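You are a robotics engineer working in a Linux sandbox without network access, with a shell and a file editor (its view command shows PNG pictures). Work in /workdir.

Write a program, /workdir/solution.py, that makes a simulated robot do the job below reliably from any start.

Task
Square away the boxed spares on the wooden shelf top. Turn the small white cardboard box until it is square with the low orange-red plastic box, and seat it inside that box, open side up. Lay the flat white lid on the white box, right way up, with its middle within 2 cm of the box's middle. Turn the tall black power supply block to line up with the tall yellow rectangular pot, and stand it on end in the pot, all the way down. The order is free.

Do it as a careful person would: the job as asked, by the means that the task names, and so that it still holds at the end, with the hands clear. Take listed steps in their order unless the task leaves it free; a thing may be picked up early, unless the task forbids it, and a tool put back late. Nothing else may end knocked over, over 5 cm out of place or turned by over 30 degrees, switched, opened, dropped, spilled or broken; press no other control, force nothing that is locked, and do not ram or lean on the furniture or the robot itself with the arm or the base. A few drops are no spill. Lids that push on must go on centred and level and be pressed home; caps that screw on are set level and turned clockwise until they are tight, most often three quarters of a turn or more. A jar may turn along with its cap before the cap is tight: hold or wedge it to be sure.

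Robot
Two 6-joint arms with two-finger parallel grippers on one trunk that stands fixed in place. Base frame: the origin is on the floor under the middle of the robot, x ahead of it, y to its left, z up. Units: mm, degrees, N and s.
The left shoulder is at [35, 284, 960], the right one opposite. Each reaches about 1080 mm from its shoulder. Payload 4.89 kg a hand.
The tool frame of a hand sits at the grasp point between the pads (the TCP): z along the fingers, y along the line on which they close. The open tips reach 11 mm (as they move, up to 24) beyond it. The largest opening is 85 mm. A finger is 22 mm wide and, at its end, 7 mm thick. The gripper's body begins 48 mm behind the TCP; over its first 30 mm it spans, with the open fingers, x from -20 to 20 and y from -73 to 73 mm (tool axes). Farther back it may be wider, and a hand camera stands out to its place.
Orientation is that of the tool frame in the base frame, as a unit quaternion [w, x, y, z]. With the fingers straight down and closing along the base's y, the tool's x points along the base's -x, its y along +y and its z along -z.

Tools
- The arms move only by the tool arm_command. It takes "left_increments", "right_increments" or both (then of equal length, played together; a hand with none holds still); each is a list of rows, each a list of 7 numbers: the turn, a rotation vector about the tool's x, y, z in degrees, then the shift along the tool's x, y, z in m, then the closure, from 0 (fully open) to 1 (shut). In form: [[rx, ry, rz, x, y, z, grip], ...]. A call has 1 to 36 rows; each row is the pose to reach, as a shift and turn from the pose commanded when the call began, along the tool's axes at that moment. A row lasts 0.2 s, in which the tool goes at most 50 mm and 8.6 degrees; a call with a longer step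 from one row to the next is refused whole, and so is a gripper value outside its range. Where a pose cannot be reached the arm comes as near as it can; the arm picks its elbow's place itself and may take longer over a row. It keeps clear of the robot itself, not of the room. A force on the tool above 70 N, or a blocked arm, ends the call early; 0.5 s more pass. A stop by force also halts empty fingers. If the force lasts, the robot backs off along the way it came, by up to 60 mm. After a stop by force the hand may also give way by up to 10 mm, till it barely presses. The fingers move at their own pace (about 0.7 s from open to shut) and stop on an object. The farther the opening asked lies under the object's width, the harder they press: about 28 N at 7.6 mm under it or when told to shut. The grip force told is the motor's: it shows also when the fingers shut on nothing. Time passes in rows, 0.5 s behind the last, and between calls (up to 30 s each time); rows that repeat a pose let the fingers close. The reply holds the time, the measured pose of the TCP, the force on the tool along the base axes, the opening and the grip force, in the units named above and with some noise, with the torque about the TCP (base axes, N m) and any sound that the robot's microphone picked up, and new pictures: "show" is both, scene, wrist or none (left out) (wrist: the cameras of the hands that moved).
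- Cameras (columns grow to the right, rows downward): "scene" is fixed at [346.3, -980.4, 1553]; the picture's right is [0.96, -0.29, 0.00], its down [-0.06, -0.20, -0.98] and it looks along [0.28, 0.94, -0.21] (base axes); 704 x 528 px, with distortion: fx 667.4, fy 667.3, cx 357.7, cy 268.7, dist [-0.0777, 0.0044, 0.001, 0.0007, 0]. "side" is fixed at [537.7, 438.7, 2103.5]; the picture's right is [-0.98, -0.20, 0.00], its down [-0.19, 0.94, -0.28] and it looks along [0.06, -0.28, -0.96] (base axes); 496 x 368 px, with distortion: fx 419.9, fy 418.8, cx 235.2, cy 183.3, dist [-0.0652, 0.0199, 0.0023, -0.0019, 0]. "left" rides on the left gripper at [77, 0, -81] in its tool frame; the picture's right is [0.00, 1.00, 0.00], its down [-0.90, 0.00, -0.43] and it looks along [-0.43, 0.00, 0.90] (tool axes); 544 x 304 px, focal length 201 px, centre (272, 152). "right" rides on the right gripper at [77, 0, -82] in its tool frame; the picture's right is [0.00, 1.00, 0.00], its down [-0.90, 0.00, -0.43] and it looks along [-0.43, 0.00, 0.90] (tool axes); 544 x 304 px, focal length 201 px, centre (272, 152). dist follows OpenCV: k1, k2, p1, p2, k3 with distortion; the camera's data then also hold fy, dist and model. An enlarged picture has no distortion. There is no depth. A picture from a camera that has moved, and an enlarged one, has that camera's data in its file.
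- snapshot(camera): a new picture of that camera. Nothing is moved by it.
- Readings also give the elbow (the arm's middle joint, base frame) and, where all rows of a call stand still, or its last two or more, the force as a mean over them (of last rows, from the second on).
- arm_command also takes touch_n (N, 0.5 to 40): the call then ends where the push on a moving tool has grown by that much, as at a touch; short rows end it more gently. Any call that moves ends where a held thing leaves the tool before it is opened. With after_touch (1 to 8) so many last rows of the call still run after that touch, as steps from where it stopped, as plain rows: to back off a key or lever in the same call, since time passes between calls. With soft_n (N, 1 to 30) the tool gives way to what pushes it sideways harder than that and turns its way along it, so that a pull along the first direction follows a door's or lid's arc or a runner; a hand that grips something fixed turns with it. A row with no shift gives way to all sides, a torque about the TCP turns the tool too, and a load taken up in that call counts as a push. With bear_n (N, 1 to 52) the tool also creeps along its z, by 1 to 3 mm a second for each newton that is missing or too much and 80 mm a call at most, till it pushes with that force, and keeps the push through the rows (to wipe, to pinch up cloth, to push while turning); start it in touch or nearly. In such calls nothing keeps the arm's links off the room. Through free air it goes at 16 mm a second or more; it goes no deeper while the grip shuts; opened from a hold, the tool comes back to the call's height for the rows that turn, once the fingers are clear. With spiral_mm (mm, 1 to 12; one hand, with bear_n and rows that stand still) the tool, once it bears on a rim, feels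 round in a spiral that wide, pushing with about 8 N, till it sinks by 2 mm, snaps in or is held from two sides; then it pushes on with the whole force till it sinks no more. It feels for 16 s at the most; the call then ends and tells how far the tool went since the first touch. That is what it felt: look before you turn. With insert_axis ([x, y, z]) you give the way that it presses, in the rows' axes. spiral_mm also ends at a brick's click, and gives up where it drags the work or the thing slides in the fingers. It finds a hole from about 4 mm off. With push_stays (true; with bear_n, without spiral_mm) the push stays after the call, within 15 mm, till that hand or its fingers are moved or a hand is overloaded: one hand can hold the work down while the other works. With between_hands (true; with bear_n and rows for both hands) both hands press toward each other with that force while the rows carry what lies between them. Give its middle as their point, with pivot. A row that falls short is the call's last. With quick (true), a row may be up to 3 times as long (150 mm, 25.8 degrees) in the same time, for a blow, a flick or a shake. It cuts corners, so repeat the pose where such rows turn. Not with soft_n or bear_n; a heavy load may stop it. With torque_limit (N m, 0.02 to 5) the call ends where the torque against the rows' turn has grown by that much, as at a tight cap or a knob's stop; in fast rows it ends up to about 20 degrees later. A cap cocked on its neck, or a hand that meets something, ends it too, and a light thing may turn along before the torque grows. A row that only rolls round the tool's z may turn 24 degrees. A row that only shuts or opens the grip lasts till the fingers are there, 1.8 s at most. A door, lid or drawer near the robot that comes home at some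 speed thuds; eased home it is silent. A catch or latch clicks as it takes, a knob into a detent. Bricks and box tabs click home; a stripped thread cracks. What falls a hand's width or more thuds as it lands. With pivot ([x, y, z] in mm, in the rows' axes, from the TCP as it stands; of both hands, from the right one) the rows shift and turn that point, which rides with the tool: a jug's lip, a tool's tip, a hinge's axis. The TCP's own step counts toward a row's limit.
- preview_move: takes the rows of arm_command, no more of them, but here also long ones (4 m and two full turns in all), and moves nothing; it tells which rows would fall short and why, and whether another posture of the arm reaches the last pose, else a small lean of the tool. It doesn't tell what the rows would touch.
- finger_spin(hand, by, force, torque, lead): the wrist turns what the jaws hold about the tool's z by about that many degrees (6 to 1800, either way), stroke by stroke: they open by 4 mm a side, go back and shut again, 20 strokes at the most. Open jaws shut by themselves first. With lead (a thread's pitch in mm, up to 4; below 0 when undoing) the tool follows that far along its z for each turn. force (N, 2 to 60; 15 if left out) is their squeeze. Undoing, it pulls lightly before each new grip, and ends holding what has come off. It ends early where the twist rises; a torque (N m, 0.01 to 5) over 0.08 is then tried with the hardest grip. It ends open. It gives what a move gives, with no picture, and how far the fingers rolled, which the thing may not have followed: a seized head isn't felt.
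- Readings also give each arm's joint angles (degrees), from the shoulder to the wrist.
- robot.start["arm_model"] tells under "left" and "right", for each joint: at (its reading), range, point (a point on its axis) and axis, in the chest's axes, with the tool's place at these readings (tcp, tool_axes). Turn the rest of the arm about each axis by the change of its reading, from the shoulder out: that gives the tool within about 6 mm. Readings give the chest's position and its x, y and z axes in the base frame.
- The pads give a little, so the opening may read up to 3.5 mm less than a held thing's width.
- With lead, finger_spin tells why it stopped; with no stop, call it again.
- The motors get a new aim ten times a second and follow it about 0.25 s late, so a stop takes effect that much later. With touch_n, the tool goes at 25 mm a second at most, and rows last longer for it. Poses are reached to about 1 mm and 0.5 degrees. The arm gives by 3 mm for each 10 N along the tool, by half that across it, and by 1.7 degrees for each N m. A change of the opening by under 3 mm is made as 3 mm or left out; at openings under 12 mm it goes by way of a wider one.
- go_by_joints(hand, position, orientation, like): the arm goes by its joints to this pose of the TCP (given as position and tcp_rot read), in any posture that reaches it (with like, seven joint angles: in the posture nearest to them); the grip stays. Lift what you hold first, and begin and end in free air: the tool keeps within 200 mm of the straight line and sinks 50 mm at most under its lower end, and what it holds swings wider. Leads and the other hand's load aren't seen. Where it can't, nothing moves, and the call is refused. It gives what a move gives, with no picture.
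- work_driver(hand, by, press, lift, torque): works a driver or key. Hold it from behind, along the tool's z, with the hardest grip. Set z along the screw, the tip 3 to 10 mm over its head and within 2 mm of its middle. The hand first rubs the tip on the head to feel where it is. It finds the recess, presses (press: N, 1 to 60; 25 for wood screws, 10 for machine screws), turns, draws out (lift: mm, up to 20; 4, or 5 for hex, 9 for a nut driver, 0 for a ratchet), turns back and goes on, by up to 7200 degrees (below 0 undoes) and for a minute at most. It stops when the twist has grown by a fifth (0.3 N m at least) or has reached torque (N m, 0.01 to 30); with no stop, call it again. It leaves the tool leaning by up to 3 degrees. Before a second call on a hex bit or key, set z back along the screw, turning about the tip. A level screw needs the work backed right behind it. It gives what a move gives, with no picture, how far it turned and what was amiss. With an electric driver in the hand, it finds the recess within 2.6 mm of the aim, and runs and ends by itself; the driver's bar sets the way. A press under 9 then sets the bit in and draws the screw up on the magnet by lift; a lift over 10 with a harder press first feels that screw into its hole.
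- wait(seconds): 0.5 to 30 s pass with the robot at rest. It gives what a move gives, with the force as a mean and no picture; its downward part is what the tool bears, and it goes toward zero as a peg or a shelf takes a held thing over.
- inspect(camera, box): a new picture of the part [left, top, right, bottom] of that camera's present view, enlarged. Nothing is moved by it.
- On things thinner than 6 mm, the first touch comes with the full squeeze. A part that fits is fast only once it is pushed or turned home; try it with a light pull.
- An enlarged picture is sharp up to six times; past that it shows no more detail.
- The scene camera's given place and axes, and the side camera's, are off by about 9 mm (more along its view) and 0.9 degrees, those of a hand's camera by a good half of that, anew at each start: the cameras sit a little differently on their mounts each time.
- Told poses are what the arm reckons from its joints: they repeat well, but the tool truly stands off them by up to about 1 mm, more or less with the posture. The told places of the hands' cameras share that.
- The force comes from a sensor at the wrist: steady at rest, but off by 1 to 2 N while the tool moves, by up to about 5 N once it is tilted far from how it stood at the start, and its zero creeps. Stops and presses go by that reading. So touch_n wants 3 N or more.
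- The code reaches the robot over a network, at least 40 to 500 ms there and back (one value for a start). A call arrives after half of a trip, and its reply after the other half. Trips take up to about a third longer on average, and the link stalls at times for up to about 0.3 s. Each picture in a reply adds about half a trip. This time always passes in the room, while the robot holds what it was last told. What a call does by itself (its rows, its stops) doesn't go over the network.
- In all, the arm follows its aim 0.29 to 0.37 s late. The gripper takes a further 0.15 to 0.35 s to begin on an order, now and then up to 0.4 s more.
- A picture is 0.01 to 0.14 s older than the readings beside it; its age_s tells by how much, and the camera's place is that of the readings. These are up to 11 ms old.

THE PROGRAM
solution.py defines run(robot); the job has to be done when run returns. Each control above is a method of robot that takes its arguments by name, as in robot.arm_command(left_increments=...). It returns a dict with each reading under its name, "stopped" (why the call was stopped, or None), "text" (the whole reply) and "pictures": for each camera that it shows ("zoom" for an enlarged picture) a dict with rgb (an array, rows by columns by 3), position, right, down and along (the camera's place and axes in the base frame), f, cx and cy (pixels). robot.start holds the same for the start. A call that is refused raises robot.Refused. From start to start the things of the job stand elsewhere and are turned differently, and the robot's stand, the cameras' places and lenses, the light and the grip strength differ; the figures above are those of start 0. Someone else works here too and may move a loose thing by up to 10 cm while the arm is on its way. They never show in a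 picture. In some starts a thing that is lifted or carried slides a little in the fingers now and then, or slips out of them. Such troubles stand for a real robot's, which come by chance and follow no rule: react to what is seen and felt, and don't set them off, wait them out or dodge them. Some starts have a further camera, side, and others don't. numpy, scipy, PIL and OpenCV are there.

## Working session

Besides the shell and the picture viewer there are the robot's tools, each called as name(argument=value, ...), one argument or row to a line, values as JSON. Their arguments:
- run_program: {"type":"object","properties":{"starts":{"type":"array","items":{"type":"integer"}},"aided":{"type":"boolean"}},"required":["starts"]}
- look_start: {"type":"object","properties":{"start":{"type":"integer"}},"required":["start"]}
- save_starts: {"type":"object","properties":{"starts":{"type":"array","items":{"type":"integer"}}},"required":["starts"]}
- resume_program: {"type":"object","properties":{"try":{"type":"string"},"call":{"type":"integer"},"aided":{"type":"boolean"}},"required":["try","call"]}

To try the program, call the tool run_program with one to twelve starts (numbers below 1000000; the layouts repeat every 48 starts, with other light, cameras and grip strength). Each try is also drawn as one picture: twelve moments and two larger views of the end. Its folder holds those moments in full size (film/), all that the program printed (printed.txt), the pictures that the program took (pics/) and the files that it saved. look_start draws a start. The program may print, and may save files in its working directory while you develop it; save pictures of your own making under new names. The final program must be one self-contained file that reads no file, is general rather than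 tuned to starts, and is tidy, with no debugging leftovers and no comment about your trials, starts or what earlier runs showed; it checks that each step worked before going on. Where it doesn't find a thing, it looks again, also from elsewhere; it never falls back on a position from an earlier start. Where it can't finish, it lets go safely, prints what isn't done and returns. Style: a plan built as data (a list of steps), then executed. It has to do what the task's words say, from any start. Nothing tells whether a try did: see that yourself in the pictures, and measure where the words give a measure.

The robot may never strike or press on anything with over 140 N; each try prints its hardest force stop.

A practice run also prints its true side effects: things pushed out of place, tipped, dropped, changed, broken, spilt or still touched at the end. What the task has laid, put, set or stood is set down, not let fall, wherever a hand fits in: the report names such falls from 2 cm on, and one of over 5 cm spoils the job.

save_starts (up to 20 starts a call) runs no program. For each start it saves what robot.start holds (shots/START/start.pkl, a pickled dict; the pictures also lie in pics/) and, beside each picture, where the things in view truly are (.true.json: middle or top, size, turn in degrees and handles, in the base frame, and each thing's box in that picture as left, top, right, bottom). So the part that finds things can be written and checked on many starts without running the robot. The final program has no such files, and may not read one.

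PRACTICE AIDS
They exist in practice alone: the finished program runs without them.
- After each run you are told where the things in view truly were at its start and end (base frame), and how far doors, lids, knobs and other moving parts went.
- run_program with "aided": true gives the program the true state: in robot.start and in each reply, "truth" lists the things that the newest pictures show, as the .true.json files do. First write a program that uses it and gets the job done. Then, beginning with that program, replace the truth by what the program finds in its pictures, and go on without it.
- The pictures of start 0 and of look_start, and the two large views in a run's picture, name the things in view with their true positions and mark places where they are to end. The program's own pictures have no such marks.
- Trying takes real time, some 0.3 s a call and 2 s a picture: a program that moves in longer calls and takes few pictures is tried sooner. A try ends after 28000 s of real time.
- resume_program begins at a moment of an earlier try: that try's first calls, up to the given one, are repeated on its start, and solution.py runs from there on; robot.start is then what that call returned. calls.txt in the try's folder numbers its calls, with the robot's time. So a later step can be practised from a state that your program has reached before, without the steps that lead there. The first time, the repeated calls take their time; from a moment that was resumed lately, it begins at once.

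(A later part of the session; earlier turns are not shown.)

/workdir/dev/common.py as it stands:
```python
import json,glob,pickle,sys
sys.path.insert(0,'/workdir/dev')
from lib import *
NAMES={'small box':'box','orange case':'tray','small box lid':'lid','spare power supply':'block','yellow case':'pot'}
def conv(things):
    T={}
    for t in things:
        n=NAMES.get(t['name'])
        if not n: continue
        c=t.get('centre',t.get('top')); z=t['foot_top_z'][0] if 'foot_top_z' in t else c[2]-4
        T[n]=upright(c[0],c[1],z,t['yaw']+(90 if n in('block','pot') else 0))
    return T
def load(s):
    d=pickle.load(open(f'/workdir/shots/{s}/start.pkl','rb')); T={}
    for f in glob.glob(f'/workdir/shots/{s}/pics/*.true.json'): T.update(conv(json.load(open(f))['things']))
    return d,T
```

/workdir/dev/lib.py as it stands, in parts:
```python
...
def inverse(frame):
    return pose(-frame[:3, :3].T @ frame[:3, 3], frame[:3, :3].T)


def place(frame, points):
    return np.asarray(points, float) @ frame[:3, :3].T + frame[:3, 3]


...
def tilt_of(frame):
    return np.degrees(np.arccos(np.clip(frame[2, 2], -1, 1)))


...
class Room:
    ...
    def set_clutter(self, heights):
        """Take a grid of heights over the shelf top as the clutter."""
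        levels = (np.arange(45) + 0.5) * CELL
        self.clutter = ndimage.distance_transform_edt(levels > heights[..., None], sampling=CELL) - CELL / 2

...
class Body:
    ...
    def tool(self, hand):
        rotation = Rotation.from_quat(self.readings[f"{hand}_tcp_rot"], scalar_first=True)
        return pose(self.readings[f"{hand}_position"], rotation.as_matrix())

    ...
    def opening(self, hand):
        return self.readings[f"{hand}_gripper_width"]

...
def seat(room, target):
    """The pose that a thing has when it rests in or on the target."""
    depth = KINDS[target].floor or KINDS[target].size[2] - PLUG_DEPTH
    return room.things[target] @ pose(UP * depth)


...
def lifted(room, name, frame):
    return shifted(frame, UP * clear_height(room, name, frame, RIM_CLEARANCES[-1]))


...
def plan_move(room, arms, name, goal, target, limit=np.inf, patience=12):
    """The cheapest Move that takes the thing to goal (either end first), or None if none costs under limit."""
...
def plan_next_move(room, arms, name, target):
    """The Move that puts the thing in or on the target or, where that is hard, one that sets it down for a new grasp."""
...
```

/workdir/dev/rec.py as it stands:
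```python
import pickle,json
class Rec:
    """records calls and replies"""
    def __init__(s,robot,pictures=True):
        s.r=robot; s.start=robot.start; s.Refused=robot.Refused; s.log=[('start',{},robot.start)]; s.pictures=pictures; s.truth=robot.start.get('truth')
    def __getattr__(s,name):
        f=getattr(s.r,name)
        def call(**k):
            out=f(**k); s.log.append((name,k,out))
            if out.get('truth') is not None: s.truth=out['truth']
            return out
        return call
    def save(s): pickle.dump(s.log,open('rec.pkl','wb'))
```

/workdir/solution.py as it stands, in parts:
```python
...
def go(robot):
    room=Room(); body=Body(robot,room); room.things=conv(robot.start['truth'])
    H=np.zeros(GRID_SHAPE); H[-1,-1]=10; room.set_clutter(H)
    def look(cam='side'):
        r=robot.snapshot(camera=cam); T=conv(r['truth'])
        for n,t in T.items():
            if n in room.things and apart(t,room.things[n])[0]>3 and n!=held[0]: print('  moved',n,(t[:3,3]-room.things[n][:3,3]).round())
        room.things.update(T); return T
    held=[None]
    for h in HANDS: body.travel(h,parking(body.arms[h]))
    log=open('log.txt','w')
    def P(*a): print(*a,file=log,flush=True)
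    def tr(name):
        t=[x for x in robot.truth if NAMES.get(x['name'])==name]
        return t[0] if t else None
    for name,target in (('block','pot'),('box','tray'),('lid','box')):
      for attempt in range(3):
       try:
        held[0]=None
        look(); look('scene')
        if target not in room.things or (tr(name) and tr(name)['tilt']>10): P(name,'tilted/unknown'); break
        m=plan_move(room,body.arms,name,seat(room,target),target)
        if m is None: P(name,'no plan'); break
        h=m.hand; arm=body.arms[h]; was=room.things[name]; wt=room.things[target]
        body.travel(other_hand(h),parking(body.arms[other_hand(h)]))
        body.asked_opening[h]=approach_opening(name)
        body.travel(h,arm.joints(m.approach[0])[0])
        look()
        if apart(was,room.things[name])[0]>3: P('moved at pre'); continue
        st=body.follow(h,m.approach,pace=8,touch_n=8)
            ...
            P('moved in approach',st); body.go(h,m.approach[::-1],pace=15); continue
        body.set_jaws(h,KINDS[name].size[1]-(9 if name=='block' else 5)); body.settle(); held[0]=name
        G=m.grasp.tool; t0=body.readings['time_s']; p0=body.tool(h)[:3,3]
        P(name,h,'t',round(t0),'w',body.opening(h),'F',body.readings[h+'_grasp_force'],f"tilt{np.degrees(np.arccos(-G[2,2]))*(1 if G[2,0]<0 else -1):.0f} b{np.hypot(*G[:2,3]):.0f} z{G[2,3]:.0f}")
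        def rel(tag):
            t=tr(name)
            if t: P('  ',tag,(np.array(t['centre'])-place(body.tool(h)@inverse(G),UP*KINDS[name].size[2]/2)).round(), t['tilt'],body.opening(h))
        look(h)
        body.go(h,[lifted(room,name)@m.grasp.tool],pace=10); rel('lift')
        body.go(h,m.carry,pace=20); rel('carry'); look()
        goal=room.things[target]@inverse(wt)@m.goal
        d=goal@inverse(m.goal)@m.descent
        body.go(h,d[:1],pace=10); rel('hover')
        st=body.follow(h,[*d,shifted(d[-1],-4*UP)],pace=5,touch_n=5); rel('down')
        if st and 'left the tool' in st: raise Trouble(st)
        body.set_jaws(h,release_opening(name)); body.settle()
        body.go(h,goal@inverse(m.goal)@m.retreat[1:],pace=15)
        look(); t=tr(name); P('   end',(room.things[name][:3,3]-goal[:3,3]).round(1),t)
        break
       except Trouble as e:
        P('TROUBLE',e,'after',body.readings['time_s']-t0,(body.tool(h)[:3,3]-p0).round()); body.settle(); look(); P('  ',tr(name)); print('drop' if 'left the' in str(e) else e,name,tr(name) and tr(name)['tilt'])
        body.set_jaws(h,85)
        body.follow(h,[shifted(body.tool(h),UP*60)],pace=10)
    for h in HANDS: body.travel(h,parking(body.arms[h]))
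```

```bash
cd /workdir && python - <<'E'
s=open('solution.py').read()
s=s.replace("room.set_clutter(H)","room.set_clutter(H); room.stands=[t[:2,3] for t in room.things.values()]")
s=s.replace("m=plan_move(room,body.arms,name,seat(room,target),target)","m=plan_next_move(room,body.arms,name,target)")
s=s.replace("lifted(room,name)@","lifted(room,name,was)@").replace("range(3):","range(4):")
s=s.replace("goal=room.things[target]@inverse(wt)@m.goal","goal=room.things[target]@inverse(wt)@m.goal if m.target else m.goal")
s=s.replace("""        look(); t=tr(name); P('   end',(room.things[name][:3,3]-goal[:3,3]).round(1),t)
        break""","""        look(); t=tr(name); P('   end',(room.things[name][:3,3]-goal[:3,3]).round(1),t and t['tilt'])
        if m.target: break""")
s=s.replace("P('TROUBLE',e,'after'","P('TROUBLE',str(e)[30:90],'after'").replace("P('  ',tr(name));","P('  ',tr(name) and (tr(name)['centre'],tr(name)['tilt']));")
s=s.replace("""            if t: P('  ',tag,(np.array(t['centre'])-place(body.tool(h)@inverse(G),UP*KINDS[name].size[2]/2)).round(), t['tilt'],body.opening(h))""",
"""            if t:
                e=(np.array(t['centre'])-place(body.tool(h)@inverse(G),UP*KINDS[name].size[2]/2)).round(); a=t['tilt']-tilt_of(body.tool(h)@inverse(G))
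                if np.abs(e).max()>2 or abs(a)>2: P('  ',tag,e,round(a),body.opening(h))""")
s=s.replace("print('  moved',n,(t[:3,3]-room.things[n][:3,3]).round())","print('  moved',n,(t[:3,3]-room.things[n][:3,3]).round(),body.readings['time_s'])")
open('solution.py','w').write(s)
E
```

```text
(no output)
```

run_program(
  starts=[6,13,23,1,7,15,21,26,27,29,30,31],
  aided=true,
)

```text
start 6: the program ran to its end; ended at 138 s after 65 calls; force stops 0; side effects: none; picture: runs/008_start6/film.png
truly, at the start (base frame, mm): small box middle [560.0, 163.0, 1142.0], turned -2.0 degrees; orange case top [706.0, -14.0, 1104.0], turned 124.0 degrees; small box lid middle [563.0, 377.0, 1105.0], turned 15.0 degrees; spare power supply middle [832.0, -107.0, 1197.0], turned -82.0 degrees; yellow case top [910.0, -3.0, 1104.0], turned -45.0 degrees; plastic box middle [706.0, -14.0, 1127.0], turned 124.0 degrees
truly, at the end (base frame, mm): small box middle [706.0, -14.0, 1146.0], turned -56.0 degrees; orange case top [706.0, -14.0, 1104.0], turned 124.0 degrees; small box lid middle [706.0, -15.0, 1186.0], turned -56.0 degrees; spare power supply middle [908.0, -4.0, 1201.0], turned -45.0 degrees; yellow case top [910.0, -3.0, 1104.0], turned -45.0 degrees
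  moved box [ 74. -17.   0.] 62.1

start 13: the program ran to its end; ended at 116 s after 78 calls; force stops 0; side effects: none; picture: runs/008_start13/film.png
truly, at the start (base frame, mm): small box middle [553.0, 232.0, 1142.0], turned -176.0 degrees; orange case top [716.0, 133.0, 1104.0], turned -36.0 degrees; small box lid middle [637.0, 462.0, 1105.0], turned 15.0 degrees; spare power supply middle [774.0, -98.0, 1197.0], turned -45.0 degrees; yellow case top [874.0, 32.0, 1104.0], turned -45.0 degrees
truly, at the end (base frame, mm): small box middle [716.0, 134.0, 1146.0], turned 144.0 degrees; small box lid middle [715.0, 135.0, 1186.0], turned -36.0 degrees; spare power supply middle [874.0, 31.0, 1201.0], turned -45.0 degrees; yellow case top [874.0, 32.0, 1104.0], turned -45.0 degrees
drop lid 0

start 23: the program ran to its end; ended at 114 s after 59 calls; force stops 0; side effects: none; picture: runs/008_start23/film.png
truly, at the start (base frame, mm): small box middle [572.0, 169.0, 1142.0], turned -36.0 degrees; orange case top [696.0, 6.0, 1104.0], turned -141.0 degrees; small box lid middle [563.0, 382.0, 1105.0], turned 15.0 degrees; spare power supply middle [856.0, -127.0, 1197.0], turned -117.0 degrees; yellow case top [910.0, -3.0, 1104.0], turned -45.0 degrees; plastic box middle [696.0, 6.0, 1127.0], turned -141.0 degrees
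truly, at the end (base frame, mm): small box middle [696.0, 6.0, 1146.0], turned 39.0 degrees; orange case top [695.0, 5.0, 1104.0], turned -141.0 degrees; small box lid middle [695.0, 5.0, 1186.0], turned 39.0 degrees; spare power supply middle [907.0, -4.0, 1201.0], turned -45.0 degrees; yellow case top [910.0, -3.0, 1104.0], turned -45.0 degrees

start 1: the program ran to its end; ended at 155 s after 78 calls; force stops 0; side effects: old spool was pushed out of place; picture: runs/008_start1/film.png
truly, at the start (base frame, mm): small box middle [617.0, 187.0, 1142.0], turned -15.0 degrees; orange case top [735.0, 101.0, 1104.0], turned 64.0 degrees; small box lid middle [590.0, 379.0, 1105.0], turned 15.0 degrees; spare power supply middle [768.0, -134.0, 1197.0], turned -161.0 degrees; yellow case top [888.0, -28.0, 1104.0], turned 132.0 degrees
truly, at the end (base frame, mm): small box middle [735.0, 100.0, 1146.0], turned 64.0 degrees; small box lid middle [734.0, 99.0, 1191.0], turned -116.0 degrees; spare power supply middle [889.0, -28.0, 1201.0], turned -48.0 degrees; yellow case top [888.0, -28.0, 1104.0], turned 132.0 degrees

start 7: the program ran to its end; ended at 139 s after 82 calls; force stops 0; side effects: none; picture: runs/008_start7/film.png
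truly, at the start (base frame, mm): small box middle [608.0, 89.0, 1142.0], turned -80.0 degrees; orange case top [767.0, 25.0, 1104.0], turned -33.0 degrees; small box lid middle [655.0, 287.0, 1105.0], turned 15.0 degrees; spare power supply middle [785.0, -165.0, 1197.0], turned 11.0 degrees; yellow case top [915.0, -115.0, 1104.0], turned 131.0 degrees
truly, at the end (base frame, mm): small box middle [766.0, 25.0, 1146.0], turned -33.0 degrees; orange case top [766.0, 25.0, 1104.0], turned -33.0 degrees; small box lid middle [766.0, 25.0, 1186.0], turned -33.0 degrees; spare power supply middle [914.0, -117.0, 1201.0], turned 132.0 degrees; yellow case top [915.0, -115.0, 1104.0], turned 131.0 degrees
  moved lid [-60.  15.   0.] 110.2
  moved lid [-19.   5.   0.] 110.2
  moved lid [-14.   4.   0.] 110.2

start 15: the program ran to its end; ended at 148 s after 80 calls; force stops 0; side effects: none; picture: runs/008_start15/film.png
truly, at the start (base frame, mm): small box middle [646.0, 213.0, 1142.0], turned -106.0 degrees; orange case top [667.0, 5.0, 1104.0], turned -99.0 degrees; small box lid middle [616.0, 419.0, 1105.0], turned 15.0 degrees; spare power supply middle [789.0, -190.0, 1197.0], turned 100.0 degrees; yellow case top [872.0, 4.0, 1104.0], turned 42.0 degrees; plastic box middle [667.0, 5.0, 1127.0], turned -99.0 degrees
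truly, at the end (base frame, mm): small box middle [666.0, 5.0, 1146.0], turned -99.0 degrees; small box lid middle [667.0, 5.0, 1186.0], turned -99.0 degrees; spare power supply middle [870.0, 5.0, 1201.0], turned 42.0 degrees; yellow case top [872.0, 4.0, 1104.0], turned 42.0 degrees

start 21: the program ran to its end; ended at 135 s after 80 calls; force stops 0; side effects: none; picture: runs/008_start21/film.png
truly, at the start (base frame, mm): small box middle [536.0, 147.0, 1142.0], turned -56.0 degrees; orange case top [646.0, 49.0, 1104.0], turned -138.0 degrees; small box lid middle [598.0, 317.0, 1105.0], turned 15.0 degrees; spare power supply middle [718.0, -122.0, 1197.0], turned -17.0 degrees; yellow case top [845.0, -25.0, 1104.0], turned 47.0 degrees; plastic box middle [646.0, 49.0, 1127.0], turned -138.0 degrees
truly, at the end (base frame, mm): small box middle [647.0, 49.0, 1146.0], turned -138.0 degrees; orange case top [646.0, 50.0, 1104.0], turned -138.0 degrees; small box lid middle [647.0, 49.0, 1186.0], turned 42.0 degrees; spare power supply middle [844.0, -25.0, 1201.0], turned -133.0 degrees; yellow case top [845.0, -25.0, 1104.0], turned 47.0 degrees
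  moved box [-23.  91.   0.] 76.0

start 26: the program ran to its end; ended at 114 s after 62 calls; force stops 0; side effects: none; picture: runs/008_start26/film.png
truly, at the start (base frame, mm): small box middle [617.0, 146.0, 1142.0], turned -80.0 degrees; orange case top [789.0, 98.0, 1104.0], turned 125.0 degrees; small box lid middle [641.0, 402.0, 1105.0], turned 15.0 degrees; spare power supply middle [894.0, -103.0, 1197.0], turned 94.0 degrees; yellow case top [945.0, 32.0, 1104.0], turned -45.0 degrees
truly, at the end (base frame, mm): small box middle [789.0, 98.0, 1146.0], turned 125.0 degrees; orange case top [789.0, 98.0, 1104.0], turned 124.0 degrees; small box lid middle [789.0, 97.0, 1191.0], turned 125.0 degrees; spare power supply middle [946.0, 33.0, 1201.0], turned 136.0 degrees; yellow case top [945.0, 32.0, 1104.0], turned -45.0 degrees

start 27: the program ran to its end; ended at 111 s after 58 calls; force stops 0; side effects: none; picture: runs/008_start27/film.png
truly, at the start (base frame, mm): small box middle [566.0, 21.0, 1142.0], turned -6.0 degrees; orange case top [764.0, -44.0, 1104.0], turned -38.0 degrees; small box lid middle [627.0, 244.0, 1105.0], turned 15.0 degrees; spare power supply middle [776.0, -220.0, 1197.0], turned 145.0 degrees; yellow case top [868.0, -135.0, 1104.0], turned -45.0 degrees
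truly, at the end (base frame, mm): small box middle [764.0, -44.0, 1146.0], turned -37.0 degrees; orange case top [764.0, -44.0, 1104.0], turned -38.0 degrees; small box lid middle [764.0, -44.0, 1186.0], turned -38.0 degrees; spare power supply middle [868.0, -134.0, 1201.0], turned 135.0 degrees

start 29: the program ran to its end; ended at 112 s after 59 calls; force stops 0; side effects: none; picture: runs/008_start29/film.png
truly, at the start (base frame, mm): small box middle [573.0, 128.0, 1142.0], turned -69.0 degrees; orange case top [775.0, 47.0, 1104.0], turned -63.0 degrees; small box lid middle [559.0, 366.0, 1105.0], turned 15.0 degrees; spare power supply middle [784.0, -169.0, 1197.0], turned -144.0 degrees; yellow case top [902.0, -45.0, 1104.0], turned -47.0 degrees
truly, at the end (base frame, mm): small box middle [775.0, 46.0, 1146.0], turned -63.0 degrees; orange case top [775.0, 47.0, 1104.0], turned -63.0 degrees; small box lid middle [775.0, 44.0, 1191.0], turned -63.0 degrees; spare power supply middle [903.0, -47.0, 1201.0], turned -47.0 degrees; yellow case top [902.0, -45.0, 1104.0], turned -47.0 degrees

start 30: the program ran to its end; ended at 109 s after 60 calls; force stops 0; side effects: none; picture: runs/008_start30/film.png
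truly, at the start (base frame, mm): small box middle [791.0, 89.0, 1142.0], turned -25.0 degrees; orange case top [800.0, -46.0, 1104.0], turned 9.0 degrees; small box lid middle [820.0, 229.0, 1105.0], turned -30.0 degrees; spare power supply middle [659.0, -39.0, 1197.0], turned -170.0 degrees; yellow case top [746.0, -228.0, 1104.0], turned 132.0 degrees
truly, at the end (base frame, mm): small box middle [799.0, -46.0, 1146.0], turned 9.0 degrees; orange case top [800.0, -46.0, 1104.0], turned 9.0 degrees; small box lid middle [799.0, -48.0, 1191.0], turned 9.0 degrees; spare power supply middle [746.0, -227.0, 1201.0], turned 132.0 degrees

start 31: the program ran to its end; ended at 113 s after 64 calls; force stops 0; side effects: none; picture: runs/008_start31/film.png
truly, at the start (base frame, mm): small box middle [531.0, -339.0, 1142.0], turned 58.0 degrees; orange case top [505.0, -505.0, 1104.0], turned -87.0 degrees; small box lid middle [739.0, -210.0, 1105.0], turned -30.0 degrees; spare power supply middle [372.0, -730.0, 1197.0], turned -106.0 degrees; yellow case top [540.0, -702.0, 1104.0], turned 81.0 degrees; plastic box middle [505.0, -505.0, 1127.0], turned -87.0 degrees
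truly, at the end (base frame, mm): small box middle [505.0, -506.0, 1146.0], turned -87.0 degrees; small box lid middle [505.0, -506.0, 1186.0], turned -87.0 degrees; spare power supply middle [541.0, -702.0, 1201.0], turned -99.0 degrees; plastic box middle [505.0, -505.0, 1127.0], turned -87.0 degrees; storage pot middle [540.0, -702.0, 1165.0], turned 81.0 degrees
  moved box [64. -6.  0.] 52.5
```

```bash
cd /workdir && for d in runs/008_*; do echo "== $d"; cat $d/log.txt | tr '\n' '|' | sed 's/  */ /g'; echo; done
```

```text
== runs/008_start1
block left t 20 w 50.0 F 19.4 tilt60 b18 z183| end [1. 0. 0.] 0|block right t 53 w 50.0 F 20.5 tilt70 b24 z164| end [ 1. -0. 0.] 0|box right t 91 w 58.8 F 10.2 tilt35 b0 z79| end [ 0. -1. 0.] 0|lid left t 126 w 60.0 F 18.4 tilt-45 b6 z24| down [-1. -1. -0.] 4 60.0| end [-1. -1. 0.] 4|
== runs/008_start13
block right t 17 w 50.2 F 21.7 tilt85 b20 z164| down [ 1. -0. -6.] 0 50.2| end [ 0. -1. 0.] 0|box left t 54 w 59.1 F 9.4 tilt10 b0 z78| end [ 0. 1. -0.] 0|lid left t 80 w 60.1 F 17.3 tilt5 b2 z23|TROUBLE e: stopped in row 21 (left hand): the held thing left the to after 6.5 [ 78. -325. 117.]| ([714.0, 165.0, 1194.0], 0)|lid left t 100 w 60.1 F 17.8 tilt5 b2 z23| end [-1. 1. 0.] 0|
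== runs/008_start15
block right t 19 w 49.9 F 18.0 tilt25 b0 z177| end [0. 1. 0.] 0|block left t 52 w 50.4 F 18.6 tilt70 b24 z164| end [-2. 1. -0.] 0|box left t 88 w 59.2 F 9.2 tilt-25 b0 z79| end [ 0. -0. 0.] 0|lid left t 121 w 60.0 F 19.9 tilt15 b4 z24| end [ 0. -0. 0.] 0|
== runs/008_start21
block right t 17 w 50.0 F 33.4 tilt25 b0 z177| end [-2. 1. 0.] 0|block left t 51 w 50.0 F 33.5 tilt65 b22 z177| end [-1. 0. 0.] 0|moved at pre|box left t 85 w 58.8 F 14.1 tilt-5 b0 z77| end [ 1. -0. 0.] 0|lid left t 116 w 59.9 F 19.1 tilt0 b0 z22| end [0. 0. 0.] 0|
== runs/008_start23
block right t 20 w 50.0 F 24.9 tilt75 b24 z164| down [-1. -0. -8.] 1 50.0| end [-3. -1. 0.] 0|box left t 60 w 58.1 F 11.5 tilt35 b0 z79| carry [ 1. 0. -8.] 3 58.1| hover [ 1. 0. -7.] 3 58.1| down [ -1. -1. -10.] 0 58.1| end [-1. -0. 0.] 0|lid left t 92 w 59.9 F 17.6 tilt25 b2 z25| end [ 0. -1. 0.] 0|
== runs/008_start26
block right t 19 w 50.0 F 29.6 tilt80 b22 z164| end [1. 1. 0.] 0|box left t 55 w 58.8 F 10.0 tilt25 b0 z79| end [ 0. -0. 0.] 0|lid left t 91 w 60.1 F 20.5 tilt-20 b4 z25| down [-0. -1. 0.] 4 60.1| end [ 0. -1. 0.] 4|
== runs/008_start27
block right t 20 w 50.1 F 20.3 tilt60 b18 z183| end [0. 1. 0.] 0|box left t 59 w 58.8 F 10.7 tilt30 b0 z79| end [0. 0. 0.] 0|lid left t 89 w 60.1 F 18.9 tilt25 b2 z25| hover [ 1. -0. -2.] 3 60.1| end [0. 0. 0.] 0|
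== runs/008_start29
block right t 22 w 49.9 F 26.2 tilt60 b18 z183| end [ 1. -2. 0.] 0|box left t 62 w 58.9 F 13.3 tilt30 b0 z79| end [ 0. -1. -0.] 0|lid left t 90 w 60.1 F 17.4 tilt25 b2 z25| down [-0. -2. -0.] 4 60.1| end [ 0. -2. -0.] 4|
== runs/008_start30
block right t 20 w 50.4 F 27.9 tilt40 b0 z181| end [0. 1. 0.] 0|box left t 58 w 58.8 F 13.6 tilt45 b0 z78| end [-1. -1. 0.] 0|lid left t 88 w 60.0 F 18.1 tilt40 b4 z25| end [ 0. -1. 0.] 8|
== runs/008_start31
block right t 22 w 50.0 F 19.9 tilt-15 b0 z173| end [1. 0. 0.] 0|moved at pre|box right t 61 w 59.0 F 8.1 tilt0 b0 z76| end [ 0. -1. 0.] 0|lid right t 94 w 60.1 F 17.6 tilt0 b0 z22| end [ 0. -0. 0.] 0|
== runs/008_start6
block right t 22 w 50.0 F 25.9 tilt85 b20 z164| end [-2. -1. 0.] 0|moved at pre|box left t 77 w 58.8 F 12.0 tilt20 b0 z79| end [ 0. -1. 0.] 0|lid left t 113 w 59.8 F 17.8 tilt15 b4 z24| carry [ 1. -0. -6.] 3 59.8| hover [ 1. -1. -6.] 3 59.8| down [ 1. -1. -6.] -1 59.8| end [0. 0. 0.] 0|
== runs/008_start7
block left t 19 w 50.0 F 25.4 tilt60 b18 z183| end [0. 0. 0.] 0|block right t 51 w 50.0 F 25.3 tilt60 b18 z183| carry [-0. -0. -8.] 0 50.0| hover [-0. 0. -7.] 0 50.0| down [ -1. -1. -10.] 0 50.0| end [-1. -2. 0.] 0|box left t 89 w 58.8 F 13.6 tilt25 b0 z79| end [-1. -0. 0.] 0|moved at pre|lid left t 119 w 60.0 F 17.6 tilt20 b4 z25| end [ 0. -0. 0.] 0|
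```

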